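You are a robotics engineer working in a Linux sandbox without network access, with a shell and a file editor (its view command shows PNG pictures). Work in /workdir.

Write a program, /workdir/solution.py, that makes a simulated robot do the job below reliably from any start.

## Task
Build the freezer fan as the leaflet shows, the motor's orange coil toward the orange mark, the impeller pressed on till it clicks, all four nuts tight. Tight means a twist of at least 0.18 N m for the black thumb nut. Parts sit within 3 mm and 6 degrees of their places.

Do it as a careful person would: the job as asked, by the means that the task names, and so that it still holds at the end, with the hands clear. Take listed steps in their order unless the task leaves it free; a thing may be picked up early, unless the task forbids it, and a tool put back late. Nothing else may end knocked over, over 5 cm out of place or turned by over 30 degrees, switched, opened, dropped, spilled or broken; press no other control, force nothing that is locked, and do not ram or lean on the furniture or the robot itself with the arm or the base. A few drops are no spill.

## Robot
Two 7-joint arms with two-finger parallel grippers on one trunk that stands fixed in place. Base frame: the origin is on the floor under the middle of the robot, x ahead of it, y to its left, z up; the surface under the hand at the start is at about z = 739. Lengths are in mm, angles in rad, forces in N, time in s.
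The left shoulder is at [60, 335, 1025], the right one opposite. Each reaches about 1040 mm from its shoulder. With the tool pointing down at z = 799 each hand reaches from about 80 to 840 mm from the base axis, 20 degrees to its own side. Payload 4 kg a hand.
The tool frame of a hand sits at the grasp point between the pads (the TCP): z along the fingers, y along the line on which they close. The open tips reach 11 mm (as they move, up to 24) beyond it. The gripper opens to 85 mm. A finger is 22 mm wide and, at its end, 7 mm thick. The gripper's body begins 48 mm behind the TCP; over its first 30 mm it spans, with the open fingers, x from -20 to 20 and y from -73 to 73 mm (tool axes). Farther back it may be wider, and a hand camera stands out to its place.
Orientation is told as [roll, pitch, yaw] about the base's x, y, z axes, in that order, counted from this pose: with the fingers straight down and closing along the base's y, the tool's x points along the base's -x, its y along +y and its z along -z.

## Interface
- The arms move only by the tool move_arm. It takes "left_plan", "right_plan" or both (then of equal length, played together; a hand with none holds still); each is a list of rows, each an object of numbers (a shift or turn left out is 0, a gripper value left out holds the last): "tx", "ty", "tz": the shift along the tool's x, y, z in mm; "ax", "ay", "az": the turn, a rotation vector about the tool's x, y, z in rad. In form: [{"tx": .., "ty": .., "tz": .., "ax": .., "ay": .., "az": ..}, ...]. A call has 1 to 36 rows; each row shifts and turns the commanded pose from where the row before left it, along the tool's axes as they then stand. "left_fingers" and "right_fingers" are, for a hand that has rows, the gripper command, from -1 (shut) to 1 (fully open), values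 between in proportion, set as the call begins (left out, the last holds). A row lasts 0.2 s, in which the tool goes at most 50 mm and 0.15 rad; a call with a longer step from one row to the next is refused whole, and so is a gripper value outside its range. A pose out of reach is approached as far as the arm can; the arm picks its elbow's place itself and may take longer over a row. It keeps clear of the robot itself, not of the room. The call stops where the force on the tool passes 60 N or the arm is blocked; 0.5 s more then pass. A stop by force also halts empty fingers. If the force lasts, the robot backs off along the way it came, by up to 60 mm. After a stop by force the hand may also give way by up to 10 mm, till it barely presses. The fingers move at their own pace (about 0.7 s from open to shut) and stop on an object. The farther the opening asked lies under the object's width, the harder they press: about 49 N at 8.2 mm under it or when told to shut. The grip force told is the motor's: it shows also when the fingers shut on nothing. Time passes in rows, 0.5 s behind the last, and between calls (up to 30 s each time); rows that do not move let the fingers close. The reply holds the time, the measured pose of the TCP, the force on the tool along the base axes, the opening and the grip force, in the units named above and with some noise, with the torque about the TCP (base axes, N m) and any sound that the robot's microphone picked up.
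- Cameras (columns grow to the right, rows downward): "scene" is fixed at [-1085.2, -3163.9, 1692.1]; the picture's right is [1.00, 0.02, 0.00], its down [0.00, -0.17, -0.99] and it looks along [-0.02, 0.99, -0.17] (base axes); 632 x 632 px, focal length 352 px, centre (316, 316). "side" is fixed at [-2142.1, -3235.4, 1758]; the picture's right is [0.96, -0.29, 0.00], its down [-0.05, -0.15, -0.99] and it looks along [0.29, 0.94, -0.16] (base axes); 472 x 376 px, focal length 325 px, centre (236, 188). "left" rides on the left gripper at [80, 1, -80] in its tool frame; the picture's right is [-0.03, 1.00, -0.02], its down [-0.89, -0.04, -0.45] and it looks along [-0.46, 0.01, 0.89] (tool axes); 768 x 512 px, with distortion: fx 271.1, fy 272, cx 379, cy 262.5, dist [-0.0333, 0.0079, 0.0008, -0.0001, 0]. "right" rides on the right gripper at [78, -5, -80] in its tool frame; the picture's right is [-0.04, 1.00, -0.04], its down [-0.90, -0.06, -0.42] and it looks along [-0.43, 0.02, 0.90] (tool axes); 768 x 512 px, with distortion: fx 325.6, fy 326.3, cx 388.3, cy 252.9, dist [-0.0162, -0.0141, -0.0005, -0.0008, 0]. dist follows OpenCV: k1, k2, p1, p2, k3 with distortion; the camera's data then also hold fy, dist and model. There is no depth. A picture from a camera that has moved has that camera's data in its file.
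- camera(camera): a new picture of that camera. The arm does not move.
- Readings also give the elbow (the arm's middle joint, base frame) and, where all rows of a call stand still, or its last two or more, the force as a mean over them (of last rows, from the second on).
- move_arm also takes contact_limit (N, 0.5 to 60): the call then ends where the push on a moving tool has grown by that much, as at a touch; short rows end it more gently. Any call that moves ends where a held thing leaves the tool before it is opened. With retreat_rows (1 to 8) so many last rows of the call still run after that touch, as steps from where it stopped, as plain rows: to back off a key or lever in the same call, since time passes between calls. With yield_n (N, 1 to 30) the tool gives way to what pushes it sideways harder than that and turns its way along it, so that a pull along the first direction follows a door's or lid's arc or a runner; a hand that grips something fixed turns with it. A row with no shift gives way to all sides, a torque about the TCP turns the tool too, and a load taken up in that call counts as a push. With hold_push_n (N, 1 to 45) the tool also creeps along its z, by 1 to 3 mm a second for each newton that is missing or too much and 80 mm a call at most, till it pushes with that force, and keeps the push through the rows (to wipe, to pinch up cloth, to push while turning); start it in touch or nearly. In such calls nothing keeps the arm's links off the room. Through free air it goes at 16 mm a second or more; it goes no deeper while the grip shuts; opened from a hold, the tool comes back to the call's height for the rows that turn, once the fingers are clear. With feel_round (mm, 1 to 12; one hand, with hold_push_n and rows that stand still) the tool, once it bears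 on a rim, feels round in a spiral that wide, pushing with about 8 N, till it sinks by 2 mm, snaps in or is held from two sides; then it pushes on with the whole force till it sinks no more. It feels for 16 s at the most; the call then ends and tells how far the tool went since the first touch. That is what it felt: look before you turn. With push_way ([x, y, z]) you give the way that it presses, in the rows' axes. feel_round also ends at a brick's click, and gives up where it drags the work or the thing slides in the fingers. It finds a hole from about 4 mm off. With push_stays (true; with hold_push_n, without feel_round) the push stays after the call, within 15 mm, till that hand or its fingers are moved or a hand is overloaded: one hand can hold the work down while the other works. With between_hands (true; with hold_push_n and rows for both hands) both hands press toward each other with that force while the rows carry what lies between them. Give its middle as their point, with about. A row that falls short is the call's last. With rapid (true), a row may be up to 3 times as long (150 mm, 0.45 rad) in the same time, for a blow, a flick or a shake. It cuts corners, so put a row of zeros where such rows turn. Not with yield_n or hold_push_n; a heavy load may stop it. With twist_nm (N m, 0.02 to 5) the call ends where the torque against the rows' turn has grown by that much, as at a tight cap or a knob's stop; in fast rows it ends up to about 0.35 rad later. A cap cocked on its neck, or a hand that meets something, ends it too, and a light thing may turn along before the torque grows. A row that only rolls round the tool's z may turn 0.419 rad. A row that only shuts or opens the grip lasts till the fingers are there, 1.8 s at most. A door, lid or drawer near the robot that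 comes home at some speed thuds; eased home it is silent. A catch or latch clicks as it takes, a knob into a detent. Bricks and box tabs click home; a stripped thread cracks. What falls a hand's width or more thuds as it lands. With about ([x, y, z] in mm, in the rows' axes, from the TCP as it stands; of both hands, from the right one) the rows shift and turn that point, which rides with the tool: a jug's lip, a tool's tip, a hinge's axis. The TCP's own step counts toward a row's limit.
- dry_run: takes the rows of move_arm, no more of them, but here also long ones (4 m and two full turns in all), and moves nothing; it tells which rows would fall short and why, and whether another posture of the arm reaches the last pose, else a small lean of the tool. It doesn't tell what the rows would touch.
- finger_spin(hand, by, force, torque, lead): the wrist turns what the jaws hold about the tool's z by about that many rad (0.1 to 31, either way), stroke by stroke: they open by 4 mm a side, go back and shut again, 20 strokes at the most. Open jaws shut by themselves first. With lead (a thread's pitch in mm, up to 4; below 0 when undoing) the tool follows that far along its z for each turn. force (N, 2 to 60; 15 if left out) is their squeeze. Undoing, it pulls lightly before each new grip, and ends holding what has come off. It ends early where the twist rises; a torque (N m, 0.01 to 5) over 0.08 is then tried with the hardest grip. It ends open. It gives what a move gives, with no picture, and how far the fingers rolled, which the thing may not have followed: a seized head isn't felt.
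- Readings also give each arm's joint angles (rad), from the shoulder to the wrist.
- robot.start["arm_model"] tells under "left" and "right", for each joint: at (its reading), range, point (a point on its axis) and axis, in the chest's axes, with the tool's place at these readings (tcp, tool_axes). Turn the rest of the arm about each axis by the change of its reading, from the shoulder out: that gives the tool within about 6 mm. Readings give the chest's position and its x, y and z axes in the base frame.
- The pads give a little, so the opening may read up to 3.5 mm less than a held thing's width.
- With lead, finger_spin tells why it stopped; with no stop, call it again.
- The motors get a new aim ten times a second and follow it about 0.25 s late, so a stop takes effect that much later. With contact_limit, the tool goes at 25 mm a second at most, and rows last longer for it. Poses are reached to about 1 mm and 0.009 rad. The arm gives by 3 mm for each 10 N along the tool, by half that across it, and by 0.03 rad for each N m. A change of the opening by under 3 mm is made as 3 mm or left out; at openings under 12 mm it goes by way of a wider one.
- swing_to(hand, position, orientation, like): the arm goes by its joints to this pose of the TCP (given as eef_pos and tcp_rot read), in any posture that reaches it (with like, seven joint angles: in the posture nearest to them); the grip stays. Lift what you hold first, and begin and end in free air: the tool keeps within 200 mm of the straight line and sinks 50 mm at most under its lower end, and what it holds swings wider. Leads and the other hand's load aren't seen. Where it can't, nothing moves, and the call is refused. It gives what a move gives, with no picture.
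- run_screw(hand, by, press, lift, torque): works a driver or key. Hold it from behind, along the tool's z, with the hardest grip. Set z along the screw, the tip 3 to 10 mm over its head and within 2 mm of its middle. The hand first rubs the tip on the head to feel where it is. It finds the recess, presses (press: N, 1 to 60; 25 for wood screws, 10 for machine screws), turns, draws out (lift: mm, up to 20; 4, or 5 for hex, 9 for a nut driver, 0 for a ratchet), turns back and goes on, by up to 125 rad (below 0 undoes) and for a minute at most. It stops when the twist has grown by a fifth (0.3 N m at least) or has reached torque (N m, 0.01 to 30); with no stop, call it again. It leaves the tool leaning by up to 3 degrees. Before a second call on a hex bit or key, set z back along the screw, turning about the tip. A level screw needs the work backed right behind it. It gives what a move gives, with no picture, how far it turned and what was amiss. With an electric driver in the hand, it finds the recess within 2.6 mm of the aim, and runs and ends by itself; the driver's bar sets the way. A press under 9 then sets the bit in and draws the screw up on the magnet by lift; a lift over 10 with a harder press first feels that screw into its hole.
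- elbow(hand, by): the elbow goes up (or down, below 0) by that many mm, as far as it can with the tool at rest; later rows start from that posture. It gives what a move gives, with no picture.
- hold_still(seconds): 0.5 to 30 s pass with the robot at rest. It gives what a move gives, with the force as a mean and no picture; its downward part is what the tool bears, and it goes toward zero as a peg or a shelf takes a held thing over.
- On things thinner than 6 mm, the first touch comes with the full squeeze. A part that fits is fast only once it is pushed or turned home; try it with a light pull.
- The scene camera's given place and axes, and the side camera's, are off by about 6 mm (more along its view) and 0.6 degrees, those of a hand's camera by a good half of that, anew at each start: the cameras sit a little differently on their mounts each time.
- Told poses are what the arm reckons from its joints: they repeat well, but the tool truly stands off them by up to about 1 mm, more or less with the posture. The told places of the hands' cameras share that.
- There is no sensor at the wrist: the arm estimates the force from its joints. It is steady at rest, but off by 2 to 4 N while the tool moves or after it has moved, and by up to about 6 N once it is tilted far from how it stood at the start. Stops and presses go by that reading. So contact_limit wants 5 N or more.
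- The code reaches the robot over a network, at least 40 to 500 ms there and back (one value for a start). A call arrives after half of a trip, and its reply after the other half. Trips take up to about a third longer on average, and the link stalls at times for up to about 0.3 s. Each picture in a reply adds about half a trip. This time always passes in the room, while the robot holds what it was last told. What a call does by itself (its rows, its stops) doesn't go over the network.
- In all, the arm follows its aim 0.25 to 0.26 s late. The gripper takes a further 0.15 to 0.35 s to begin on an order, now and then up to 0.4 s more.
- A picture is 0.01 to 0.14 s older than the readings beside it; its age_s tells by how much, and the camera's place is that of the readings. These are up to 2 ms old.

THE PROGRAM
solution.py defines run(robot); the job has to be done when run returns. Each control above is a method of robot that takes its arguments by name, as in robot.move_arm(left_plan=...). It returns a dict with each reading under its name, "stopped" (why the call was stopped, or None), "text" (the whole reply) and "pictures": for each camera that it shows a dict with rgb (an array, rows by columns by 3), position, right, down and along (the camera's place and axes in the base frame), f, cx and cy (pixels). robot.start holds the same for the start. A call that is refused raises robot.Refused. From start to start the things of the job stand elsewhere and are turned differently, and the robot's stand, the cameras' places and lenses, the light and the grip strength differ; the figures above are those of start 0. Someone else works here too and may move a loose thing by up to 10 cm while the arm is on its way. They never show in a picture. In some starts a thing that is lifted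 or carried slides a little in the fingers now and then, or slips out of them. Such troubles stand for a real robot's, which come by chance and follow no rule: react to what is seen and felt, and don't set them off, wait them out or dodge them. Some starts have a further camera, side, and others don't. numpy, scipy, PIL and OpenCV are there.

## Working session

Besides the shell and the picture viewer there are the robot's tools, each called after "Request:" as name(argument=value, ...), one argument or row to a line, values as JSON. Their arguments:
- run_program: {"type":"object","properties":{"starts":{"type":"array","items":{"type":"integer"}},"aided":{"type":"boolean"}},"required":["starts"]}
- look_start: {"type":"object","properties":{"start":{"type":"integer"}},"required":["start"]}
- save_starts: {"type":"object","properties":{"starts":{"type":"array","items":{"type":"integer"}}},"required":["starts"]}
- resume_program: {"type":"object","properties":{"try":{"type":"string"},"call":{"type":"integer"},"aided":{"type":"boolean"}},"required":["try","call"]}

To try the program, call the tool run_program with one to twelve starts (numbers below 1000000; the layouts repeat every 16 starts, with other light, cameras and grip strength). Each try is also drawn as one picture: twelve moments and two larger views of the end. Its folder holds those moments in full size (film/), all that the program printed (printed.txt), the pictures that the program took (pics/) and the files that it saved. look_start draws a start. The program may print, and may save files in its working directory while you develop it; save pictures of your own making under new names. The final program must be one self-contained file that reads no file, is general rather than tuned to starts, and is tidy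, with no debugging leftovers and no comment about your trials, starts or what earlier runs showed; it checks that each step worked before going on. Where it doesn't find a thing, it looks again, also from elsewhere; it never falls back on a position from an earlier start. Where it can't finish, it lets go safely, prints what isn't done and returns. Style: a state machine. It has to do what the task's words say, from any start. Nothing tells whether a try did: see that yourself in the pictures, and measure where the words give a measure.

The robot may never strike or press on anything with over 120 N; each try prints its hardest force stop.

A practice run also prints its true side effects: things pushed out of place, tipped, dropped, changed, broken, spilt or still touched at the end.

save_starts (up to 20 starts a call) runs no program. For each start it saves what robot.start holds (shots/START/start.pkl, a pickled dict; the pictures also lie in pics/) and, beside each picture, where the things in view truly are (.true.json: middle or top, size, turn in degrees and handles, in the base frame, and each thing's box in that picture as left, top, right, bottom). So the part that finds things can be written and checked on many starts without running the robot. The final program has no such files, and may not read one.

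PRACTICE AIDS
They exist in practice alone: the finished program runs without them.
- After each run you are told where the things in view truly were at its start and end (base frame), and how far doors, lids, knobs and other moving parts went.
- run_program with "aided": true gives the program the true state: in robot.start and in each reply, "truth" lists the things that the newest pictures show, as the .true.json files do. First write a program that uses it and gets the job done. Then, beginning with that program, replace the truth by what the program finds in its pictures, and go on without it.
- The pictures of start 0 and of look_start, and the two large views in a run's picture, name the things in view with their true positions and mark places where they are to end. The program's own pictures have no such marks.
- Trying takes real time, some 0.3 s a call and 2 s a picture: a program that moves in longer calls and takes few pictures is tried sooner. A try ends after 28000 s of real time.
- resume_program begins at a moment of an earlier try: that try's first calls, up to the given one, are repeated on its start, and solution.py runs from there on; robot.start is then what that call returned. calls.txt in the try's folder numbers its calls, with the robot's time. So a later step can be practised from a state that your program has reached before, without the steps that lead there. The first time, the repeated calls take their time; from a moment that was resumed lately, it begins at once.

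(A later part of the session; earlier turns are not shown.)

```bash
cd /workdir && cat src/e1_stereo.py src/e2_fit.py src/e3_bench.py src/e4_find.py
```

```text
# ------------------------------------------------------------------------- calibration by features


def features(view):
    """SIFT features of a picture: their rays and descriptors."""
    grey = blur(cv2.cvtColor(view.rgb, cv2.COLOR_RGB2GRAY), 0.5)
    even = np.uint8(np.clip(128 * (grey + 10) / (blur(grey, 25) + 10), 0, 255))
    spots, codes = cv2.SIFT_create(1500, contrastThreshold=0.01).detectAndCompute(even, cv2.erode(view.unhidden, disc(8)))
    rays = view.rays([spot.pt for spot in spots])
    central = norm(rays[:, :2]) < 1.3
    return unit(rays[central]), np.sqrt(codes / codes.sum(1, keepdims=True))[central]


def meeting(poses_a, rays_a, poses_b, rays_b):
    """Where pairs of rays come closest, and by what angle they miss each other."""
    a, b = (np.einsum("...ij,...j->...i", pose[..., :3, :3], ray) for pose, ray in ((poses_a, rays_a), (poses_b, rays_b)))
    base, across = poses_b[..., :3, 3] - poses_a[..., :3, 3], np.cross(a, b)
    reach = (np.cross(base, b) * across).sum(1) / ((across ** 2).sum(1) + 1e-12)
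    miss = (base * across).sum(1) / np.hypot(norm(np.cross(base, a)), norm(np.cross(base, b)))
    return poses_a[..., :3, 3] + a * reach[:, None], np.where((reach > 40) & (norm(across) > 0.1), miss, 1.0)


def calibrate(views):
    """Finds the mount's error from features that one camera's views share, and gives these features' places."""
    found, pairs = [features(view) for view in views], []
    for (a, (rays_a, codes_a)), (b, (rays_b, codes_b)) in itertools.combinations(zip(views, found), 2):
        unlike = 1 - codes_a @ codes_b.T
        nearest, second = np.partition(unlike, 1, axis=1)[:, :2].T
        partners = rays_b[unlike.argmin(1)]
        points, miss = meeting(a.pose, rays_a, b.pose, partners)
        good = np.flatnonzero((nearest < 0.55 * second) & (np.abs(miss) < 0.03) & (points[:, 2] > 680))
        pairs += [(a.told, rays_a[k], b.told, partners[k], min(1, 40 / len(good))) for k in good]
    if len(pairs) < 30:
        raise Setback("too few features to calibrate a camera")
    told_a, rays_a, told_b, rays_b, weights = map(np.array, zip(*pairs))

    def met(numbers):
        error = pose_of(4 * numbers[:3], turn(0.008 * numbers[3:]))
        return error, *meeting(told_a @ error, rays_a, told_b @ error, rays_b)

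    def misfit(numbers, usual):
        miss = met(numbers)[2]
        return np.r_[np.sign(miss) * np.sqrt(0.3 * weights * np.log1p((miss / usual) ** 2)), numbers]

    best = np.zeros(6)
    for usual in (0.008, 0.002):
        best = least_squares(misfit, best, args=(usual,)).x
    views[0].mount.error, points, miss = met(best)
    return points[np.abs(miss) < 0.003]


# ------------------------------------------------------------------------------- fitting by edges

LOOSE = (6, 6, 6, 0.1, 0.1, 0.15)
RESTING = (6, 6, 1.5, 0.05, 0.05, 0.15)
LEVEL = (6, 6, 6, 0.002, 0.002, 0.1)
SLID = (3, 3, 0.05, 0.0005, 0.0005, 0.03)


def edge_terms(part, view, others, span):
    """The part's visible edge points, the pixels by which each moves per mm, and the picture's edges near each."""
    seen = part.visible(view, others)
    if seen.sum() < 8:
        return None
    points, along = (rows[seen] for rows in part.outline(view.eye))
    pixels, gains = view.project(points), view.gains(points)
    normals = unit(np.einsum("nij,nj->ni", gains, along))[:, ::-1] * (1, -1)
    offsets, clear = view.edges_across(pixels, normals, span)
    best = np.argsort(-clear, axis=1)[:, :5]
    return (points, np.einsum("ni,nij->nj", normals, gains),
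            np.take_along_axis(offsets, best, 1), np.take_along_axis(clear, best, 1))


def levers(points, gains, axes):
    """Pixels per shift along and per turn about the given axes."""
    local = gains @ axes[:3, :3]
    return np.hstack([local, np.cross(apply(inverse(axes), points), local)])


def nudge(numbers):
    return pose_of(numbers[:3], turn(numbers[3:6]))


def agree(effects, offsets, clear, leeway, gone, spreads):
    """The change of some numbers that lays edge points on edges, each point choosing softly among those near it."""
    step, stiffness = np.zeros(len(leeway)), 1 / np.square(leeway)
    for spread in spreads:
        weights = clear * np.exp(-0.5 * ((offsets - (effects @ step)[:, None]) / spread) ** 2)
        total = weights.sum(1)
        aim, trust = (weights * offsets).sum(1) / (total + 1e-9), 0.3 * total / (total + 0.15)
        step = np.linalg.solve((effects.T * trust) @ effects + np.diag(stiffness), (effects.T * trust) @ aim - stiffness * gone)
    return step


def narrowing(widest):
    return np.geomspace(widest, 0.8, 18).reshape(3, 6)


def support(part, views, others=()):
    """The share of the part's visible edges that the pictures bear out."""
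    terms = [term for view in views if (term := edge_terms(part, view, others, 5))]
    hits = [np.minimum(2.5 * clear, 1) * np.exp(-0.5 * offsets ** 2) for _, _, offsets, clear in terms]
    return float(np.concatenate(hits).max(1).mean()) if hits else 0.0


def fit(part, views, leeway, others=(), axes=None, widest=3.0):
    """The part, moved onto its edges in the pictures; leeway is the likely shift and turn along the axes."""
    axes, gone = pose_of(part.middle) if axes is None else axes, np.zeros(6)
    for spreads in narrowing(widest):
        terms = [term for view in views if (term := edge_terms(part, view, others, round(2 * spreads[0]) + 3))]
        if not terms:
            break
        points, gains, offsets, clear = map(np.concatenate, zip(*terms))
        step = agree(levers(points, gains, axes), offsets, clear, leeway, gone, spreads)
        part, gone = Part(part.model, axes @ nudge(step) @ inverse(axes) @ part.pose), gone + step
    return part


def fit_with_mounts(parts, views, others=()):
    """The parts, fitted together with their common scale and with the errors of the cameras' mounts."""
    mounts = list(dict.fromkeys(view.mount for view in views))
    leeway = np.concatenate([LOOSE] * len(parts) + [(0.6, 0.6, 1.0, 0.002, 0.002, 0.002)] * len(mounts) + [[0.03]])
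    gone = np.zeros(len(leeway))
    for spreads in narrowing(2.0):
        terms = []
        for (number, part), view in itertools.product(enumerate(parts), views):
            if term := edge_terms(part, view, [*others, *parts[:number], *parts[number + 1:]], 7):
                points, gains, offsets, clear = term
                effects = np.zeros((len(points), len(parts) + len(mounts), 6))
                effects[:, number] = levers(points, gains, part.pose)
                effects[:, len(parts) + mounts.index(view.mount)] = -levers(points, gains, view.pose)
                growth = ((points - part.pose[:3, 3]) * gains).sum(1)
                terms.append((np.c_[effects.reshape(len(points), -1), growth], offsets, clear))
        step = agree(*map(np.concatenate, zip(*terms)), leeway, gone, spreads)
        changes, gone = [nudge(numbers) for numbers in step[:-1].reshape(-1, 6)], gone + step
        for mount, change in zip(mounts, changes[len(parts):]):
            mount.error = mount.error @ change
        parts = [Part(part.model.sized(part.model.scale * (1 + step[-1])), part.pose @ change)
                 for part, change in zip(parts, changes)]
    return parts


# ------------------------------------------------------------------------------------------- bench

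MAP = Grid(3.0)
BOARD = 9.0


def laid_flat(view, image, z):
    """A picture as a map of the level z, and the weight that each of its cells deserves."""
    points = MAP.points(z)
    weight = view.shows(points) * ((view.eye[2] - z) / norm(points - view.eye)) ** 6
    return sample(image, view.project(points)), weight.astype(np.float32)


def filled(outline):
    return cv2.fillConvexPoly(np.zeros(MAP.shape, np.uint8), np.rint(outline).astype(np.int32), 1) > 0


def hull(mask):
    return filled(cv2.convexHull(cv2.findNonZero(np.uint8(mask))))


def patches(mask, radius):
    """The pieces of a mask that a disc of that radius fits into."""
    labels, count = ndimage.label(cv2.morphologyEx(np.uint8(mask), cv2.MORPH_OPEN, disc(radius / MAP.cell)))
    return [labels == label for label in range(1, count + 1)]


def woodiness(views, level):
    """A map of how warm the colour is: about 1 on the wood and 0 on grey things."""
    layers, weights = map(np.array, zip(*(laid_flat(view, -view.tint("grey"), level) for view in views)))
    for _ in range(6):
        warmth = (layers * weights).sum(0) / (weights.sum(0) + 1e-9)
        for layer, weight in zip(layers, weights):
            layer -= np.median((layer - warmth)[weight >= 0.2 * weight.max()])
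    grey, wood = np.percentile(warmth[weights.sum(0) > 0.3], (12, 82))
    return np.where(weights.sum(0) > 0, (warmth - grey) / (wood - grey), 0)


def find_leaflet(points, wood, level):
    """The leaning sheet: its plane from the features on it, its ends from where its foot hides the wood."""
    points = points[(points[:, 2] > level + 20) & (points[:, 0] > 500)]
    if len(points) < 10:
        raise Setback("the leaflet was not seen")
    a, b, c = np.random.default_rng(0).choice(points, (3, 3000))
    normals = unit(np.cross(b - a, c - a))
    near = (np.abs(points @ normals.T - (a * normals).sum(1)) < 5) & (np.abs(np.abs(normals[:, 2]) - 0.55) < 0.25)
    sheet = points[near[:, near.sum(0).argmax()]]
    normal = np.linalg.svd(sheet - sheet.mean(0), full_matrices=False)[2][2]
    normal *= np.sign(normal[2])
    along = unit(np.cross(Z, normal))
    upward = np.cross(normal, along)
    foot = pose_of(sheet.mean(0) - upward * (sheet[:, 2].mean() - level) / upward[2], np.c_[along, upward, normal])
    ends = []
    for side in (-1, 1):
        steps = side * np.arange(np.percentile(side * apply(inverse(foot), sheet)[:, 0], 90), 450, 3)
        bare = wood[MAP.index(apply(foot, steps[:, None] * X + 25 * Y))] > 0.75
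        ends.append(steps[bare.argmax() if bare.any() else -1])
    width = ends[1] - ends[0]
    return Solid(foot @ pose_of((np.mean(ends), 0.37 * width, 0)), np.array([width / 2 + 10, 0.37 * width, 2]))


class Bench:
    """The bench top as maps, with the two boards that the parts lie on and the leaflet behind them."""

    def __init__(self, views, points, level):
        self.level = level
        wood = woodiness(views, level + BOARD / 2)
        self.leaflet = find_leaflet(points, wood, level)
        cells = MAP.points(level)
        beside, _, before = np.moveaxis(apply(inverse(self.leaflet.pose), cells), -1, 0)
        planks = hull(sum(patch for patch in patches(wood > 0.65, 12) if patch[cells[..., 0] > 450].any()))
        self.top = planks & ((before > 2) | (np.abs(beside) > self.leaflet.half[0]))
        self.front = cells[..., 0][self.top & (np.abs(cells[..., 1] - 400) < 50)].min()
        greys = patches(ndimage.binary_fill_holes(self.top & (wood < 0.45)), 90)
        self.boards = np.zeros(MAP.shape, bool)
        for patch in sorted(greys, key=lambda patch: norm(cells[patch].mean(0)[:2]))[:2]:
            self.boards |= filled(cv2.boxPoints(cv2.minAreaRect(cv2.findNonZero(np.uint8(patch)))))

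    @property
    def floor(self):
        return np.float32(self.level + BOARD * self.boards)

    @cached_property
    def leaflet_cloud(self):
        return self.leaflet.cloud(2.0)


# ----------------------------------------------------------------------------------- finding parts

CONTRASTS = {"white": 0.2, "black": 0.22, "green": 0.12, "orange": 0.4, "grey": 0.15, "wiry": 0.12}


def best_views(views, point, count=6):
    """The views that show a point largest and most from above."""
    showing = [view for view in views if view.shows(point)]
    return sorted(showing, key=lambda view: norm(view.eye - point) ** 3 / (view.eye - point)[2] ** 2)[:count]


def topside(part):
    """Points under the coloured surface that is seen from above."""
    probes = apply(part.pose, part.model.probes)
    cover = part.crossed(part.middle + (0.01, 0.01, 2000), probes, part.model.painted)
    return probes[cover < np.percentile(cover, 3) + 2]


def background(values, known, reach):
    """The median around each cell; unknown cells count as high and low in turn, which leaves it unbiased."""
    levels = np.where(known, np.clip(128 + 60 * (values - (usual := np.median(values[known]))), 0, 255),
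                      255 * (np.indices(values.shape).sum(0) % 2))
    return usual + (cv2.medianBlur(np.uint8(levels), 2 * reach + 1) - 127.5) / 60


def hunches(model, rest, views, floor, region):
    """Spots of the floor where something of the model's size and colour stands out, the clearest first."""
    face = topside(Part(model, model.lying(rest, 0.0, np.zeros(3))))
    size = norm(face[:, :2]).max() / MAP.cell
    total, weights = np.zeros((2, *MAP.shape), np.float32)
    for view in views:
        tint, weight = laid_flat(view, view.tint(model.colour), floor + face[:, 2].mean())
        total += weight * np.clip(tint - background(tint, weight > 0, int(2 * size) + 5), 0, 0.7)
        weights += weight
    reach = int(size) + 4
    ring_of = np.rint(norm(np.indices((2 * reach + 1,) * 2).T - reach)).astype(int)
    rings = np.rint(norm(face[:, :2]) / MAP.cell).astype(int)
    kernel = blur(np.bincount(rings, minlength=2 * reach)[ring_of] / np.bincount(ring_of.ravel())[ring_of] / len(rings), 1.0)
    match = cv2.filter2D(region * total / (weights + 0.15), -1, kernel - 0.7 * kernel.mean())
    peaks = (match > 0.03) & (match >= cv2.dilate(match, disc(2 + size / 4)))
    return MAP.points(floor)[peaks][np.argsort(-match[peaks])]


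def best_match(parts, shifts, views):
    """Of a part in several turns about the vertical, each shifted in several ways, the one whose edges match best."""
    above = parts[0].middle + (0.01, 0.01, 2000)
    open_rows = np.flatnonzero(parts[0].crossed(above, parts[0].outline(above, 1.2)[0]) < 12)
    chosen = np.random.default_rng(0).permutation(open_rows)[:140]
    score, shifts = np.zeros((len(parts), len(shifts))), np.float32(shifts)
    for view in views:
        points, along = (np.concatenate([rows[chosen] for rows in both]) for both in zip(*(part.outline(view.eye) for part in parts)))
        pixels, gains = view.project(points), view.gains(points)
        u, v = unit(np.einsum("nij,nj->ni", gains, along)).T
        wanted = np.float32(np.c_[v * v - u * u, -2 * u * v] * view.shows(points)[:, None])
        grain = sample(view.grain, np.float32(pixels[:, None]) + shifts @ np.float32(gains.transpose(0, 2, 1)))
        score += (grain[..., 0] * wanted[:, :1] + grain[..., 1] * wanted[:, 1:]).reshape(len(parts), len(chosen), -1).sum(1)
    best, shift = np.unravel_index(np.argmax(score), score.shape)
    return Part(parts[0].model, pose_of(shifts[shift]) @ parts[best].pose)


def lay_near(model, rest, spot, views, floor):
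    """The part on one of its faces near a spot, on one of the floor's levels there."""
    step, count = 2 + model.radius / 80, int(3 + model.radius / 14)
    across = np.arange(-count, count + 1) * step
    under = floor[MAP.index(spot + polar(0.6 * model.radius, np.arange(8) * TAU / 8))] - spot[2]
    parts = [Part(model, model.lying(rest, yaw, spot)) for yaw in np.arange(0, model.sector(rest), 1.8 * step / model.radius)]
    return best_match(parts, list(itertools.product(across, across, np.unique(np.round([0, *under])))), views)


def refit(part, views, others=(), leeway=LOOSE):
    """The best of several fits that start around the part's pose, and its support."""
    shifts = [np.zeros(3), *polar(3.5, np.arange(6) * TAU / 6), *polar(7, (np.arange(6) + 0.5) * TAU / 6)]
    fits = [fit(Part(part.model, pose_of(shift) @ part.pose), views, leeway, others) for shift in shifts]
    best = fit(max(fits, key=lambda each: support(each, views, others)), views, leeway, others, widest=1.5)
    return best, support(best, views, others)


def contrast(part, views, others=()):
    """By how much the part has more of its colour than what lies around it, in units of the least that is usual."""
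    probes, gaps = topside(part), []
    for view in views:
        hidden = part.crossed(view.eye, probes, part.model.plain) + sum(other.crossed(view.eye, probes) for other in others)
        inside = probes[view.shows(probes) & (hidden < 3)]
        around = part.middle + polar(part.model.radius + 5, np.arange(24) * TAU / 24) @ view.pose[:3, :3].T
        if len(inside) > 3 and (shown := view.shows(around)).sum() > 5:
            tint = view.tint(part.model.colour)
            gaps.append(sample(tint, view.project(inside)[None]).mean() - np.median(sample(tint, view.project(around[shown])[None])))
    return float(np.median(gaps)) / CONTRASTS[part.model.colour] if gaps else 0.0


def overlap(part, other):
    """Whether two parts would be in each other's way."""
    if norm(part.middle - other.middle) > part.model.radius + other.model.radius:
        return False
    return (other.model.distance(apply(inverse(other.pose), part.cloud[::5])) < 0.1).mean() > 0.12 or \
        (part.model.distance(apply(inverse(part.pose), other.cloud[::5])) < -2.5).sum() > 3


def sightings(model, rests, views, floor, region, others, count=1):
    """Up to so many parts of a kind that the pictures show in a region, the surest first."""
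    found = []
    for rest in rests:
        for spot in hunches(model, rest, views, floor, region)[:3 + 2 * count]:
            if near := best_views(views, spot):
                part = fit(lay_near(model, rest, spot, near, floor), near, RESTING, others)
                found.append((support(part, near, others) * min(1.0, contrast(part, near, others)), part))
    kept = []
    for score, part in sorted(found, key=lambda pair: -pair[0]):
        if score > 0.33 and len(kept) < count and not any(overlap(part, other) for other in [*others, *kept]):
            kept.append(part)
    return kept
```

```bash
cd /workdir && cat src/f_arm.py src/h_space.py src/i_grasp.py
```

```text
# -------------------------------------------------------------------------------------------- arms

UPPER_ARM, FOREARM, WRIST_TO_TCP = 420.8, 314.4, 309.5
LONGEST_STRETCH = 726.0
WIDE_OPEN = 85.0
SQUEEZE, SLACK = 9.0, 10.0  # the opening lies so far under a part's width to grip it, and over it to pass it

Posture = namedtuple("Posture", "stretch bend sideways twist elbow")


def wrist_of(poses):
    return poses[..., :3, 3] - WRIST_TO_TCP * poses[..., :3, 2]


class Setback(Exception):
    """A step did not work; the job looks again and tries anew."""


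class Link:
    """The robot's controls, with the newest readings and all sounds kept."""

    def __init__(self, robot):
        self.robot = robot
        self.readings = dict(robot.start)
        self.sounds = ""

    def call(self, control, **arguments):
        try:
            reply = getattr(self.robot, control)(**arguments)
        except self.robot.Refused as refusal:
            raise Setback(f"{control} was refused: {refusal}") from refusal
        self.readings.update(reply)
        self.sounds += " ".join(row for row in reply["text"].splitlines() if row.startswith("heard"))
        return reply


def camera_pose(picture):
    axes = np.array([picture["right"], picture["down"], picture["along"]]).T
    return pose_of(picture["position"], Rotation.from_matrix(axes).as_matrix())


def fell_short(reply):
    return bool(reply["stopped"]) or "out of reach" in reply["text"]


class Arm:
    """One arm, worked with its elbow up. Rows are relative, so the commanded pose is tracked in `aim`."""

    def __init__(self, link, name):
        self.link, self.name = link, name
        self.shoulder = np.add(link.readings["arm_model"][name]["point"][1], link.readings["chest position"])
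        self.side = np.sign(self.shoulder[1])
        self.aim = self.pose
        self.mount = Mount()
        self.camera = inverse(self.pose) @ camera_pose(link.readings["pictures"][name])
        self.home = self.stance(np.array([290, self.side * 315, 1060]), PI)
        self.room = (-np.inf, np.inf)  # short of this x, the arm keeps within this y

    def read(self, what):
        return np.array(self.link.readings[f"{self.name}_{what}"], float)

    @property
    def pose(self):
        return pose_of(self.read("eef_pos"), Rotation.from_euler("xyz", self.read("tcp_rot")).as_matrix() @ DOWN)

    @property
    def opening(self):
        return float(self.read("width"))

    def grips(self, width):
        return max(width - SQUEEZE + 0.5, 1.5) < self.opening < width + 3 and self.read("grasp_force") > 2

    def bearing(self, points):
        return np.arctan2(points[..., 1] - self.shoulder[1], points[..., 0] - self.shoulder[0])

    def stance(self, position, roll, lean=(0, 0, 0)):
        """A tool pose from its lean and its roll; at roll 0, the wrist's stop, the camera is on the shoulder's side."""
        leaning = turn(lean)
        wrist = position + leaning[:, 2] * WRIST_TO_TCP
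        return pose_of(position, leaning @ turn(Z * (self.bearing(wrist) + roll)) @ DOWN)

    def roll_and_lean(self, pose):
        lean = swing(-Z, pose[:3, 2])
        roll = yaw_of(turn(lean).T @ pose[:3, :3] @ DOWN) - self.bearing(wrist_of(pose))
        about = PI + self.posture(pose).twist
        return about + wrap(roll - about), lean

    def posture(self, poses, outward=0.0):
        """How the arm stands at each pose; the elbow swivels a little against the wrist's twist and lean."""
        fingers, camera_side = poses[..., :3, 2], poses[..., :3, 0]
        out = wrist_of(poses) - self.shoulder
        stretch, leftward = norm(out), unit(np.cross(Z, out))
        along = (UPPER_ARM ** 2 - FOREARM ** 2 + stretch[..., None] ** 2) / (2 * stretch[..., None])
        arch, upward = np.sqrt(np.maximum(UPPER_ARM ** 2 - along ** 2, 0)), np.cross(unit(out), leftward)
        forearm = unit(out - along * unit(out) - arch * upward)
        sideways = np.arctan2(dot(fingers, leftward), dot(fingers, np.cross(leftward, forearm)))
        twist = np.arctan2(dot(np.cross(camera_side, forearm), fingers), dot(forearm, camera_side))
        swivel = (self.side * (outward - 0.15) - 0.15 * twist - 0.5 * dot(fingers, leftward))[..., None]
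        elbow = self.shoulder + along * unit(out) + arch * (np.cos(swivel) * upward + np.sin(swivel) * leftward)
        return Posture(stretch, np.arccos(dot(forearm, fingers).clip(-1, 1)), sideways, twist, elbow)

    def reaches(self, poses, lift=0.0):
        """Whether each pose, also when lifted, keeps the joints off their stops and the arm in its room."""
        stretch, bend, sideways, twist, elbow = self.posture(poses, outward=0.25)
        wrist = wrist_of(poses)
        tests = [stretch > 300, stretch < LONGEST_STRETCH, bend > 0.3, bend < 1.92, np.abs(sideways) < 1.7,
                 np.abs(twist) < 2.75, wrist[..., 0] > 200, norm(wrist[..., :2] - self.home[:2, 3] * (1, -1)) > 220]
        tests += [(point[..., 0] - 60 > self.room[0]) | (point[..., 1] + 60 < self.room[1])
                  for point in (elbow, wrist, (poses @ self.camera)[..., :3, 3])]
        return np.all(tests, 0) & (self.reaches(raised(poses, lift)) if lift else True)

    def route(self, start, goal, step):
        """Poses on the straight way, rolling the way round that does not pass the wrist's stop."""
        (roll, lean), (last_roll, last_lean) = self.roll_and_lean(start), self.roll_and_lean(goal)
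        count = max(1, int(np.ceil(norm(goal[:3, 3] - start[:3, 3]) / step)))
        while True:
            poses = [self.stance(start[:3, 3] + share * (goal[:3, 3] - start[:3, 3]), roll + share * (last_roll - roll),
                                 lean + share * (last_lean - lean)) for share in np.linspace(0, 1, count + 1)]
            if all(norm(rotvec_of(inverse(a) @ b)) < min(0.14, 0.03 * step) for a, b in itertools.pairwise(poses)):
                return poses[1:]
            count += 1 + count // 8

    def play(self, poses, opening=None, **options):
        """Runs through the poses, one row each, and gives the last reply; it ends at the first stop."""
        if opening is not None:
            options[f"{self.name}_fingers"] = float(np.clip(2 * opening / WIDE_OPEN - 1, -1, 1))
        for first in range(0, len(poses), 36):
            rows, batch = [], poses[first:first + 36]
            for before, after in itertools.pairwise([self.aim, *batch]):
                change = inverse(before) @ after
                numbers = np.round([*change[:3, 3], *rotvec_of(change)], 6).tolist()
                rows.append(dict(zip(("tx", "ty", "tz", "ax", "ay", "az"), numbers)))
            reply = self.link.call("move_arm", **{f"{self.name}_plan": rows}, **options)
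            if fell_short(reply) or "hold_push_n" in options:
                self.aim = self.pose
                break
            self.aim = batch[-1]
        return reply

    def move(self, *goals, step=40.0, opening=None):
        """Goes through free air by way of the goals."""
        poses = [self.aim]
        for goal in goals:
            poses += self.route(poses[-1], goal, step)
        reply = self.play([*poses[1:], goals[-1]], opening)
        if fell_short(reply):
            raise Setback(f"the {self.name} arm stopped on its way: {reply['stopped'] or 'out of reach'}")
        off = inverse(self.aim) @ self.pose
        self.aim = self.aim @ pose_of(0.5 * off[:3, 3], turn(0.5 * rotvec_of(off)))

    def feel(self, goal, limit=7.0, gently=12.0):
        """Goes straight to the goal, its last stretch slowly, or till it touches; gives the way that is left."""
        way = goal[:3, 3] - self.aim[:3, 3]
        poses = self.route(self.aim, pose_of(-gently * unit(way)) @ goal, 5.0) if norm(way) > gently + 5 else []
        reply = self.play(poses + self.route([self.aim, *poses][-1], goal, 2.0), contact_limit=limit)
        if "left the tool" in reply["text"]:
            raise Setback("the part left the fingers")
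        return float((goal[:3, 3] - self.pose[:3, 3]) @ unit(way))

    def press(self, force, **options):
        """Pushes straight down, however the hand leans."""
        self.play([self.aim] * 5, hold_push_n=force, push_way=(-self.aim[2, :3]).round(4).tolist(), **options)

    def fingers(self, opening):
        self.play([self.aim] * 5, opening)

    def control(self, name, **arguments):
        reply = self.link.call(name, hand=self.name, **arguments)
        self.aim = self.pose
        return reply

    def swing_to(self, pose, like):
        orientation = Rotation.from_matrix(pose[:3, :3] @ DOWN).as_euler("xyz")
        self.control("swing_to", position=pose[:3, 3].tolist(), orientation=orientation.tolist(), like=list(map(float, like)))

    def look(self):
        picture = self.link.call("camera", camera=self.name)["pictures"][self.name]
        return View(picture, self.mount, camera_pose(picture), self.pose, self.opening)


# ------------------------------------------------------------------------------------- free space


class Terrain:
    """The height of whatever stands on the bench. What keeps above it can also come and go straight up."""
    grid = Grid(1.5)

    def __init__(self, floor, clouds):
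        self.maps = {0: np.float32(floor)[MAP.index(self.grid.points(0))]}
        for cloud in clouds:
            np.maximum.at(self.maps[0], self.grid.index(cloud), cloud[:, 2].astype(np.float32))

    def widened(self, margin):
        if margin not in self.maps:
            step = min(margin, 6)
            self.maps[margin] = cv2.dilate(self.widened(margin - step), disc(step / self.grid.cell))
        return self.maps[margin]

    def depth(self, poses, cloud, margin):
        """For each pose, how far the cloud dips into the terrain when that is widened by the margin."""
        heights, depths = self.widened(margin), [np.zeros(0)]
        cloud = np.c_[cloud, np.ones(len(cloud))].astype(np.float32)
        for first in range(0, len(poses), 200):
            points = cloud @ np.asarray(poses[first:first + 200], np.float32)[:, :3].transpose(0, 2, 1)
            depths.append((heights[self.grid.index(points)] - points[..., 2]).max(1))
        return np.concatenate(depths)


@cache
def hand_cloud(opening):
    """Points on the fingers, the gripper's body, the cameras and the wrist, in the tool's frame."""
    body = [block(16, 18, -100, -66, (80, 0)), block(30, 10, -140, -85, (60, 0)), block(45, 48, -185, -130, (35, 0)),
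            tube(48, -WRIST_TO_TCP - 40, -150)]
    solids = finger_solids(opening) + [solid.grown(4.0) for solid in body]
    return np.vstack([solid.cloud(4.0) if solid.pose[2, 3] > tip_reach(opening) - 30 else
                      solid.grown(2.0).cloud(7.0 if solid.pose[2, 3] > -100 else 20.0) for solid in solids])


def at_height(pose, z):
    return raised(pose, z - pose[2, 3])


def overpass(arm, start, goal, terrain, cloud, step):
    """Poses that go up, over all that is in the way with room to spare, and down to the goal."""
    poses = np.array([start, *arm.route(start, goal, step)])
    needed = poses[:, 2, 3] + terrain.depth(poses, cloud, 18) + 14
    gone = norm(poses[:, :2, 3] - start[:2, 3]) + 4.0 * np.arange(len(poses))
    needed = (needed - 0.4 * np.maximum(np.abs(gone - gone[:, None]) - 1.5 * step, 0)).max(1)
    needed = np.minimum(np.maximum.accumulate(needed), np.maximum.accumulate(needed[::-1])[::-1])
    poses[:, 2, 3] = np.maximum(poses[:, 2, 3], needed)
    rise, sink = [[poses[end]] * 2 * int(poses[end, 2, 3] > pose[2, 3] + 1) for end, pose in ((0, start), (-1, goal))]
    return [*rise, *poses[1:], *sink[1:], goal]


def travel(arm, goal, terrain, load=None, opening=None):
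    """Takes the hand, and the load given in its frame, over the terrain; the fingers move once it is clear."""
    clouds = [hand_cloud(round(width)) for width in {arm.opening, arm.opening if opening is None else opening}]
    step = 25.0 if load else 45.0
    poses = overpass(arm, arm.aim, goal, terrain, np.vstack(clouds + ([load.cloud[::3]] if load else [])), 0.85 * step)
    if opening is not None and norm(poses[0][:2, 3] - arm.aim[:2, 3]) < 0.1 and abs(opening - arm.opening) > 3:
        arm.move(poses[0], step=step)
    arm.move(*poses, step=step, opening=opening)


LEANS = [np.zeros(3)] + [polar(size, angle) for size in (0.22, 0.45, 0.7) for angle in np.arange(10) * TAU / 10]
SIGHT = turn(-Y * 0.38) @ Z


def stances(arm, position):
    return np.array([arm.stance(position, roll, lean) for roll in np.linspace(0.8, TAU - 0.8, 13) for lean in LEANS])


def lean_of(poses):
    return np.arccos(-poses[..., 2, 2].clip(-1, 1))


def outlook(arm, target, distance, terrain, earlier=()):
    """A free pose that shows the target clear of the open fingers, from another side than the earlier views."""
    ranges = distance + np.array([0, 30, 70, 120, 200])
    poses = np.repeat(stances(arm, target), len(ranges), 0)
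    ranges, sights = np.resize(ranges, len(poses)), poses[:, :3, :3] @ SIGHT
    poses[:, :3, 3] = target - ranges[:, None] * sights - poses[:, :3, :3] @ arm.camera[:3, 3]
    free = arm.reaches(poses, 30)
    free[free] = terrain.depth(poses[free], hand_cloud(WIDE_OPEN)[::3], 18) < -15
    if not free.any():
        return None
    cost = (3 * np.maximum(np.arccos(-sights[:, 2]) - 0.5, 0) + 0.3 * lean_of(poses) + ranges / 90
            + 0.15 * norm(rotvec_of(inverse(arm.aim) @ poses)) + norm(poses[:, :3, 3] - arm.aim[:3, 3]) / 1500)
    if earlier:
        cost -= 2.5 * np.minimum(np.min([norm(sights - unit(target - view.eye)) for view in earlier], 0), 0.75)
    return poses[np.where(free, cost, np.inf).argmin()]


HAND_BALLS = np.array([(0, 0, 5, 30), (0, 0, -30, 55), (0, 0, -70, 76), (0, 0, -120, 55), (0, 0, -170, 62), (0, 0, -235, 60),
                       (0, 0, -310, 65), (80, 0, -85, 32), (55, 0, -150, 55)])


def balls(arm, poses):
    """For each pose, balls that cover the hand and the forearm: their middles and radii."""
    wrist, shares = wrist_of(poses)[:, None], np.linspace(0.2, 1, 5)[:, None]
    hand = HAND_BALLS[:, :3] @ poses[:, :3, :3].transpose(0, 2, 1) + poses[:, None, :3, 3]
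    middles = np.hstack([hand, wrist + shares * (arm.posture(poses).elbow[:, None] - wrist)])
    return middles, np.broadcast_to(np.r_[HAND_BALLS[:, 3], 55 + 50 * shares[:, 0]], middles.shape[:2])


def clearances(arm, poses, other_arm, other_poses):
    """For each pose of one arm, the gap to the other arm in the nearest of its poses."""
    middles, radii = balls(other_arm, other_poses)
    return np.array([(norm(own[:, None, None] - middles) - size[:, None, None] - radii).min()
                     for own, size in zip(*balls(arm, poses))])


# ------------------------------------------------------------------------------------------ grasps

INSETS = {8.0: 0.0, 4.5: 0.15, 3.0: 0.6, 1.7: 1.5}  # how far a pinch lies in from the pads' tips, and its cost
SHIFTS = {0.0: 0.0, 4.0: 0.25, -4.0: 0.25, 7.5: 0.8, -7.5: 0.8}  # how far it lies off the pads' middle
STEEPEST_LEAN = 1.12
CARRY_COST = 3.0

Holds = namedtuple("Holds", "tools widths costs")


@cache
def holds_of(model):
    """All ways to hold a part: the tool's poses in the part's frame, the widths there and the costs."""
    found = []
    for (middle, axis, width, reluctance), side in itertools.product(model.pinches, (1, -1)):
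        hand = np.vstack([hand_cloud(round(width + gap)) for gap in (3, SLACK)])
        hand = hand[hand[:, 2] > -75]
        ahead = X if abs(axis[2]) > 0.9 else -Z
        for angle, inset in itertools.product(np.arange(ROUND) * TAU / ROUND, INSETS):
            fingers = turn(axis * angle) @ ahead
            pinch = pose_of(middle, np.c_[np.cross(side * axis, fingers), side * axis, fingers])
            tools = [pinch @ pose_of((shift, 0, inset - tip_reach(width))) for shift in SHIFTS]
            near = hand[model.distance(apply(tools[0], hand)) < 8]
            found += [(tool, width, reluctance + INSETS[inset] + cost) for tool, cost in zip(tools, SHIFTS.values())
                      if (model.distance(apply(tool, near)) > 0).all()]
    return Holds(*map(np.array, zip(*found)))


@cache
def gripping_cloud(width):
    """The room that the hand takes while it closes on a thing; the corners of the finger tips come first."""
    tips = np.c_[corners_of(11, width / 2 + 4), np.full(4, tip_reach(width))]
    closed = hand_cloud(width)
    return np.vstack([tips, closed[closed[:, 2] > 10], hand_cloud(width + SLACK)])


class Site:
    """A pose of a part, and for each arm and hold the ways to have the hand there."""

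    def __init__(self, part, terrain, arms, lift=90.0, lean_cost=1.0, turns=None):
        self.part, self.terrain, self.holds, self.checked = part, terrain, holds_of(part.model), set()
        self.bases = part.pose @ (part.model.turns if turns is None else turns)
        upward = np.einsum("ti,hij->htj", self.bases[:, 2, :3], self.holds.tools[:, :3, :3])
        hold, base = np.nonzero((upward[..., 2] < -np.cos(STEEPEST_LEAN)) & (np.abs(upward[..., 1]) < 0.22))
        tools = self.bases[base] @ self.holds.tools[hold]
        cost = lean_cost * lean_of(tools) + 4 * np.abs(tools[:, 2, 1])
        for width in np.unique(self.holds.widths):
            alike = self.holds.widths[hold] == width
            cost[alike] += np.where(terrain.depth(tools[alike], gripping_cloud(round(width))[:4], 0) > -1, np.inf, 0)
        hold, base, tools, cost = (values[np.isfinite(cost)] for values in (hold, base, tools, cost))
        self.costs = {}
        for arm in arms:
            posture = arm.posture(tools)
            strain = 0.03 * posture.twist ** 2 + np.abs(posture.stretch - 520) / 1000 + 2 * np.maximum(0.6 - posture.bend, 0)
            self.costs[arm] = np.full(upward.shape[:2], np.inf, np.float32)
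            self.costs[arm][hold, base] = np.where(arm.reaches(tools, lift), cost + strain, np.inf)
        self.least = {arm: costs.min(1) for arm, costs in self.costs.items()}

    def check(self, hold):
        """Adds to a hold's costs what the whole hand meets in the terrain; this is slow, so it waits till needed."""
        if hold not in self.checked:
            self.checked.add(hold)
            open_ways = np.isfinite([costs[hold] for costs in self.costs.values()]).any(0)
            tools, cloud = self.bases[open_ways] @ self.holds.tools[hold], gripping_cloud(round(self.holds.widths[hold]))
            extra = sum(np.where(self.terrain.depth(tools, cloud, margin) > -1, cost, 0)
                        for margin, cost in ((1.5, np.inf), (4.5, 0.8), (12, 0.25)))
            for arm, costs in self.costs.items():
                costs[hold, open_ways] += extra
                self.least[arm][hold] = costs[hold].min()

    def base(self, arm, hold):
        """The one of the part's like poses in which the arm has that hold most easily."""
        return self.bases[self.costs[arm][hold].argmin()]


@dataclass
class Carry:
    """One move of a part in one grip; `load` is the part in the tool's frame."""
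    arm: Arm
    load: Part
    width: float
    origin: np.ndarray
    target: np.ndarray
    cost: float
    to_seat: bool = False

    def tool_at(self, pose):
        return pose @ inverse(self.load.pose)

    @property
    def held(self):
        return Part(self.load.model, self.arm.pose @ self.load.pose)


def best_carry(source, target, bias):
    """The cheapest carry between two sites, or None; `bias` gives further costs of each arm's holds."""
    holds, arms = source.holds, list(bias)
    while True:
        totals = np.array([holds.costs + bias[arm] + source.least[arm] + target.least[arm] for arm in arms])
        side, hold = np.unravel_index(totals.argmin(), totals.shape)
        if np.isinf(totals.min()):
            return None
        if hold in source.checked and hold in target.checked:
            arm, load = arms[side], Part(source.part.model, inverse(holds.tools[hold]))
            return Carry(arm, load, holds.widths[hold], source.base(arm, hold), target.base(arm, hold), totals.min())
        source.check(hold)
        target.check(hold)


def first_carry(source, stopovers, seats, bias):
    """The first carry of the cheapest chain from the source to a seat, or None."""
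    sites, carries = [source, *stopovers, *seats], {}
    first_seat = len(sites) - len(seats)
    costs = np.full((len(sites), len(sites)), np.inf)
    for a, b in itertools.product(range(first_seat), range(1, len(sites))):
        costs[a, b] = CARRY_COST + min((source.holds.costs + sites[a].least[arm] + sites[b].least[arm]).min() for arm in bias)
    while True:
        totals, before = dijkstra(costs, indices=0, return_predecessors=True)
        chain = [first_seat + int(totals[first_seat:].argmin())]
        if np.isinf(totals[chain[0]]):
            return None
        while chain[0]:
            chain.insert(0, int(before[chain[0]]))
        unchecked = [leg for leg in itertools.pairwise(chain) if leg not in carries]
        if not unchecked:
            return replace(carries[0, chain[1]], to_seat=len(chain) == 2)
        for a, b in unchecked:
            carries[a, b] = best_carry(sites[a], sites[b], bias)
            costs[a, b] = CARRY_COST + carries[a, b].cost if carries[a, b] else np.inf
```

```bash
cd /workdir && cat dev/data.py dev/t_find.py dev/collect.py dev/expbase.py dev/log.py dev/show.sh dev/mont.py truth.py
```

```text
import glob,json,pickle,os,time,sys
from PIL import Image
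exec(compile(''.join(open(f).read() for f in sorted(glob.glob('/workdir/src/*.py'))),'SRC','exec'))
np.set_printoptions(precision=2,suppress=True,linewidth=200)
KEYS={'plate':'base plate','cushion':'cushion','fan motor':'motor','ring':'drip ring','impeller':'impeller','spacer':'spacer','shroud':'shroud','fan guard':'guard','nut':'nut'}
def kind(t):
    for k,v in KEYS.items():
        if t['name'].endswith(k): return v
def load(d):
    META,T=pickle.load(open(f'{d}/meta.pkl','rb'))
    fs=[f for f in sorted(glob.glob(f'{d}/pics/*.png')) if not os.path.basename(f).startswith('000')]
    V=[]; MT={'left':Mount(),'right':Mount()}
    for m,f in zip(META,fs):
        assert m['hand'] in f
        c=json.load(open(f[:-4]+'.json')); c['rgb']=np.array(Image.open(f).convert('RGB'))
        v=View(c,MT[m['hand']],m['pose'],m['tool'],m['opening']); v.meta=m; v.tag=m['tag']; v.hand=m['hand']; v.file=f; V.append(v)
    return V,T
FULL=[d for d in sorted(glob.glob('/workdir/runs/01[12]_start*')) if len(glob.glob(d+'/pics/*.png'))>60]
def save(ims,cols,out='/tmp/m.jpg'):
    h=max(i.shape[0] for i in ims); w=max(i.shape[1] for i in ims); W=np.zeros((h*-(-len(ims)//cols),w*cols,3),np.uint8)
    for k,i in enumerate(ims): W[h*(k//cols):h*(k//cols)+i.shape[0],w*(k%cols):w*(k%cols)+i.shape[1]]=i if i.ndim==3 else i[...,None]
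    Image.fromarray(W).save(out,quality=90)
MK={m.name:m for m in (f() for f in(plate_model,cushion_model,motor_model,ring_model,impeller_model,spacer_model,shroud_model,guard_model,nut_model))}
def true_part(t,scale):
    k=kind(t); m=MK[k].sized(scale); ya=np.radians(t['yaw']+(6 if k=='impeller' else 0)); c=np.array(t['centre'],float)
    if t['tilt']>45: 
        R=turn(Z*ya)@turn(Y*PI/2); return Part(m,pose_of(c-R@(Z*m.cloud[:,2].max()/2),R))
    p=pose_of((*c[:2],c[2]-m.cloud[:,2].max()/2),turn(Z*ya))
    return Part(m,p@pose_of((0,8.5*scale*(k=='motor'),0)))
def overlay(part,v,others=(),size=300,text=''):
    P=part.outline(v.eye)[0][part.visible(v,others)]; uv=v.project(P)
    if len(uv)<8: return np.zeros((size,size,3),np.uint8)
    _,_,o,c=edge_terms(part,v,others,5); W=(np.minimum(2.5*c,1)*np.exp(-.5*o**2)).max(1)
    c=(uv.min(0)+uv.max(0))/2;k=size*.8/np.ptp(uv,axis=0).max();M=np.array([[k,0,size/2-k*c[0]],[0,k,size/2-k*c[1]]])
    im=cv2.warpAffine((255*(v.rgb/255)**.75).astype(np.uint8),M,(size,size),flags=cv2.INTER_CUBIC)
    for p,w in zip((uv-c)*k+size/2,W): cv2.circle(im,tuple(np.round(p).astype(int)),1,(0,255,0) if w>.5 else (255,0,255),-1)
    cv2.putText(im,text,(3,12),0,.45,(255,255,0),1)
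    return im
exec(open('/workdir/dev/data.py').read())
PP=pickle.load(open('/workdir/dev/points.pkl','rb')); ims=[]
for d in FULL:
    V,T=load(d); pts,mm=PP[d]
    for v in V: v.mount.error=mm[v.hand]
    vs=[v for v in V if v.tag in('high','low')]; t0=time.time()
    b=Bench(vs,pts,np.median(pts[pts[:,2]<775,2])-BOARD); lf=[t for t in T if 'leaflet' in t['name']][0]
    print(d,'%.1f'%(time.time()-t0),b.level,b.front,b.leaflet.pose[:3,3],b.leaflet.half,np.degrees([yaw_of(b.leaflet.pose),tilt_of(b.leaflet.pose)]),lf['centre'],lf['yaw'])
    parts=[]; sc=.96; region=b.top.copy()
    for name in('base plate','shroud','guard','impeller','motor','cushion','drip ring','nut','spacer'):
        m=MK[name].sized(sc); tr=np.array([true_part(t,m.scale).middle for t in T if kind(t)==name]); t0=time.time(); n=4 if name in('nut','spacer') else 1
        f=sightings(m,m.faces,vs,b.floor,region,parts,n)
        print('  %-10s'%name,'%.1fs'%(time.time()-t0),' '.join('%s%.2f(%.0f,t%d,c%.1f)'%('*' if p in f else '',s,norm(tr-p.middle).min(),np.degrees(tilt_of(p.pose)),contrast(p,best_views(vs,p.middle))) for s,p in sorted(sightings.found,key=lambda q:-q[0])[:3*n]))
        if name=='base plate': f=fit_with_mounts(f,vs); f=fit_with_mounts(f,vs+[v for v in V if v.tag=='plate']); sc=f[0].model.scale; b.level=f[0].pose[2,3]; print('   ',sc,b.level,f[0].middle-tr[0])
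        parts+=f
        for p in f:
            k=np.zeros(MAP.shape,bool); k[MAP.index(p.cloud)]=1; region&=cv2.dilate(np.uint8(k),disc(2))==0
    ims.append(np.rot90(np.uint8(np.dstack([b.top,b.boards,region]))[::-1]*200))
save(ims,3)
import pickle
def run(robot):
    L=Link(robot); l,r=Arm(L,'left'),Arm(L,'right'); META=[]; T={}
    def note():
        for t in L.readings.get('truth',[]):
            if 'centre' in t: T[(t['name'],tuple(np.round(np.array(t['centre'])/3)))]=t
    note()
    def look(a,tag):
        v=a.look(); note(); META.append(dict(hand=a.name,tag=tag,pose=v.pose,tool=v.tool,opening=v.opening,elbow=a.read('elbow'),q=a.read('joint angles'),aim=a.aim,truth=L.readings.get('truth')))
        pickle.dump((META,list(T.values())),open('meta.pkl','wb')); return v
    l.control('swing_to',position=[300,335,1060],orientation=[0,0,PI/2],like=[0,0,0,1.8,0,1.3,1.57])
    r.control('swing_to',position=[400,-335,1060],orientation=[0,0,-PI/2],like=[0,0,0,1.8,0,1.3,1.57])
    print([a.read('joint angles').round(2).tolist() for a in(l,r)])
    home=lambda a:a.stance(np.array([290,a.side*315,1060]),PI)
    for a in(l,r): a.move(home(a))
    for a in(l,r):
        for x,y,ro in((420,300,.9),(600,380,0),(620,130,-1.2),(560,40,1.5),(420,100,2.2),(400,280,2.3)):
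            a.move(a.stance(np.array([x,a.side*y,1060]),PI+a.side*ro)); look(a,'high')
        a.move(home(a))
    M={'plate':plate_model(),'cushion':cushion_model(),'fan motor':motor_model(),'ring':ring_model(),'impeller':impeller_model(),'spacer':spacer_model(),'shroud':shroud_model(),'fan guard':guard_model(),'nut':nut_model()}
    things=[(k,t) for t in T.values() for k in M if t['name'].endswith(k)]
    plate=[t for k,t in things if k=='plate'][0]; z=plate['foot_top_z'][0]
    clouds=[block(t['size'][0]/2,t['size'][1]/2,t['foot_top_z'][1]-1,t['foot_top_z'][1],t['centre'],np.radians(t['yaw'])).cloud(4) for k,t in things]
    lf=[t for t in T.values() if 'leaflet' in t['name']][0]
    u,w=np.meshgrid(np.linspace(-.5,.5,120),np.linspace(-.5,.5,80)); ya=np.radians(lf['yaw']); ax=polar(1.,ya); bk=polar(1.,ya+PI/2); bk*=np.sign(bk[0])
    clouds.append(np.array(lf['centre'])+u.reshape(-1,1)*ax*lf['size'][0]+w.reshape(-1,1)*(bk*lf['size'][1]+Z*lf['size'][2])+Z*20)
    ter=Terrain(z+12,clouds)
    def views(a,tg,d,n,tag):
        vs=[]
        for i in range(n):
            p=outlook(a,np.array(tg,float),d,ter,vs)
            if p is None: print('no outlook',tag,tg); return
            try: travel(a,p,ter)
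            except Setback as e: print(tag,e,p[:3,3].round(),np.round(a.posture(p)[:3],2))
            vs.append(look(a,tag))
    for a in(l,r):
        for x,y in((430,400),(600,400),(770,400),(770,210),(600,210),(430,210),(430,20),(600,20),(770,20)): views(a,(x,a.side*y-(80 if a is r else 0),z+15),300,1,'low')
        views(a,(*plate['centre'][:2],z+30),250,6,'plate')
        for k,t in sorted(things,key=lambda q:q[1]['centre'][0]):
            if k!='plate' and a.side*(t['centre'][1]-plate['centre'][1])>0: views(a,t['centre'],200 if t['size'][0]>90 else 165,3,(k,tuple(t['centre'])))
        travel(a,home(a),ter)
    print(len(things),len(META))
def TP(x,y,z,yaw): return pose_of((x,y,z),turn(Z*np.radians(yaw))@DOWN)
def atz(p,z): q=p.copy(); q[2,3]=z; return q
_mv=Arm.move
def _safe(self,*g,**k):
    try: _mv(self,*g,**k)
    except Setback as e:
        print('SETBACK',e); self.look(); _mv(self,*g,**k)
Arm.move=_safe
def go(a,p,z=900,**k): a.move(atz(a.aim,max(z,a.aim[2,3])),atz(p,z),p,**k)
def settle(a,p):
    for i in range(2):
        if norm(a.pose[:2,3]-p[:2,3])<.6: break
        a.move(p)
def tr(a,name,show=True):
    a.look(); out=[t for t in a.link.readings.get('truth',[]) if name in t['name']]
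    if show:
        for t in out: print('   TRUTH',t['name'],t['centre'],t.get('yaw'),t.get('tilt'),t.get('foot_top_z'),t.get('size'),{k:v for k,v in t.items() if k not in('name','centre','yaw','tilt','foot_top_z','size','box','boxes')})
    return out
def pick(a,x,y,yaw,width,tip,squeeze=9,z0=748,name=None):
    p=TP(x,y,z0+tip+tip_reach(width),yaw); go(a,raised(p,25),opening=width+11); a.move(p,step=10); settle(a,p); a.fingers(max(0,width-squeeze)); print('pick off',a.pose[:3,3]-p[:3,3])
    if name: tr(a,name)
    a.move(raised(p,60),step=20)
    if name: tr(a,name)
    return tip+tip_reach(width)
def down(a,p,lim=6,step=2): return a.play(a.route(a.aim,p,step),contact_limit=lim)
def arms(robot):
    L=Link(robot)
    if 'arm_model' not in L.readings: L.readings['arm_model']={'left':{'point':[0,[60,335,0]]},'right':{'point':[0,[60,-335,0]]}}; print('no arm model')
    out=[]
    for n in('left','right'):
        if n not in L.readings.get('pictures',{}): L.call('camera',camera=n)
        out.append(Arm(L,n))
    return out
def home(l,r):
    l.control('swing_to',position=[300,335,1060],orientation=[0,0,PI/2],like=[0,0,0,1.8,0,1.3,1.57])
    r.control('swing_to',position=[400,-335,1060],orientation=[0,0,-PI/2],like=[0,0,0,1.8,0,1.3,1.57])
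def park(a): go(a,a.stance(np.array([320,335 if a.side>0 else -400,1000]),a.roll_and_lean(a.aim)[0]),1000)

import time as _t, pickle
np.set_printoptions(precision=2,suppress=True,linewidth=200)
_call=Link.call
Link.n=0
def _logged(self,control,**a):
    t=_t.time(); r=_call(self,control,**a); Link.n+=1
    h=a.get('hand') or ('left' if 'left_plan' in a else 'right' if 'right_plan' in a else getattr(Link,'h','left')); Link.h=h
    if control not in('camera','dry_run'):
        ex=[l for l in r['text'].split('\n') if not l.startswith(('time_s','left_','right_','chest')) and 'allow a turn' not in l]
        print(f"#{Link.n} {r['time_s']} {h[0]} {control[:6]}",{k.replace(h+'_',''):(len(v) if k.endswith('plan') else np.round(v,2).tolist()) for k,v in a.items() if k!='hand'},r[h+'_eef_pos'],r[h+'_tcp_rot'],'F',r[h+'_ft_force'],'Mz',r[h+'_moment'][2],'w',r[h+'_width'],r[h+'_grasp_force'],' | '.join(ex).replace("the force on the tool changed by as much as was asked; the commanded pose now lies on the row's line, as far along as the tool got",'TOUCH'),f'({_t.time()-t:.1f}s)')
    return r
Link.call=_logged
sed -E "s/move_a //; s/\{'plan': /{/; s/\[-?0\.0[0-9]*, -?0\.0[0-9]*, (-?[0-9.]+)\]/\1/; s/'contact_limit'/cl/; s/'fingers'/f/; s/stopped in row/row/; s/ \[[0-9., ]*\] \{\}//" "$@" | grep -v "{2}" | cut -c1-260
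import sys
from PIL import Image, ImageDraw
def mont(files,out,cols=2,rot=False,crop=None,scale=1):
    ims=[]
    for f in files:
        im=Image.open(f).convert('RGB')
        if crop: im=im.crop(crop)
        if rot: im=im.rotate(180)
        if scale!=1: im=im.resize((int(im.width*scale),int(im.height*scale)),Image.LANCZOS)
        ImageDraw.Draw(im).text((3,3),'/'.join(f.split('/')[-3:]),fill=(255,0,255))
        ims.append(im)
    w=max(i.width for i in ims);h=max(i.height for i in ims)
    W=Image.new('RGB',(w*cols,h*((len(ims)+cols-1)//cols)))
    for k,im in enumerate(ims): W.paste(im,(w*(k%cols),h*(k//cols)))
    W.save(out,quality=92)
if __name__=='__main__':
    import argparse
    a=argparse.ArgumentParser(); a.add_argument('f',nargs='+'); a.add_argument('-o',default='/tmp/m.jpg'); a.add_argument('-c',type=int,default=2); a.add_argument('-r',action='store_true'); a.add_argument('-k'); a.add_argument('-s',type=float,default=1)
    a=a.parse_args(); mont(a.f,a.o,a.c,a.r,tuple(map(int,a.k.split(','))) if a.k else None,a.s)
import pickle,json,glob,sys,numpy as np
def load(i):
    T={}
    for f in glob.glob(f'shots/{i}/pics/*.true.json'):
        for t in json.load(open(f))['things']:
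            k=(t['name'],tuple(t.get('centre',t.get('top',[0]))))
            if k not in T or 'size' in t: T[k]=t
    return [T[k] for k in sorted(T)]
if __name__=='__main__':
  for i in map(int,sys.argv[1:]):
    s=pickle.load(open(f'shots/{i}/start.pkl','rb'))
    print('---',i,s['left_eef_pos'],s['right_eef_pos'],[(c,p['f']) for c,p in s['pictures'].items()])
    for t in load(i):
        print('  ',t['name'][-8:],*[int(x) for x in t['centre']],'|',*[int(x) for x in t.get('size',[])],'|',t.get('yaw'),t.get('tilt'), end=';')
    print()
```

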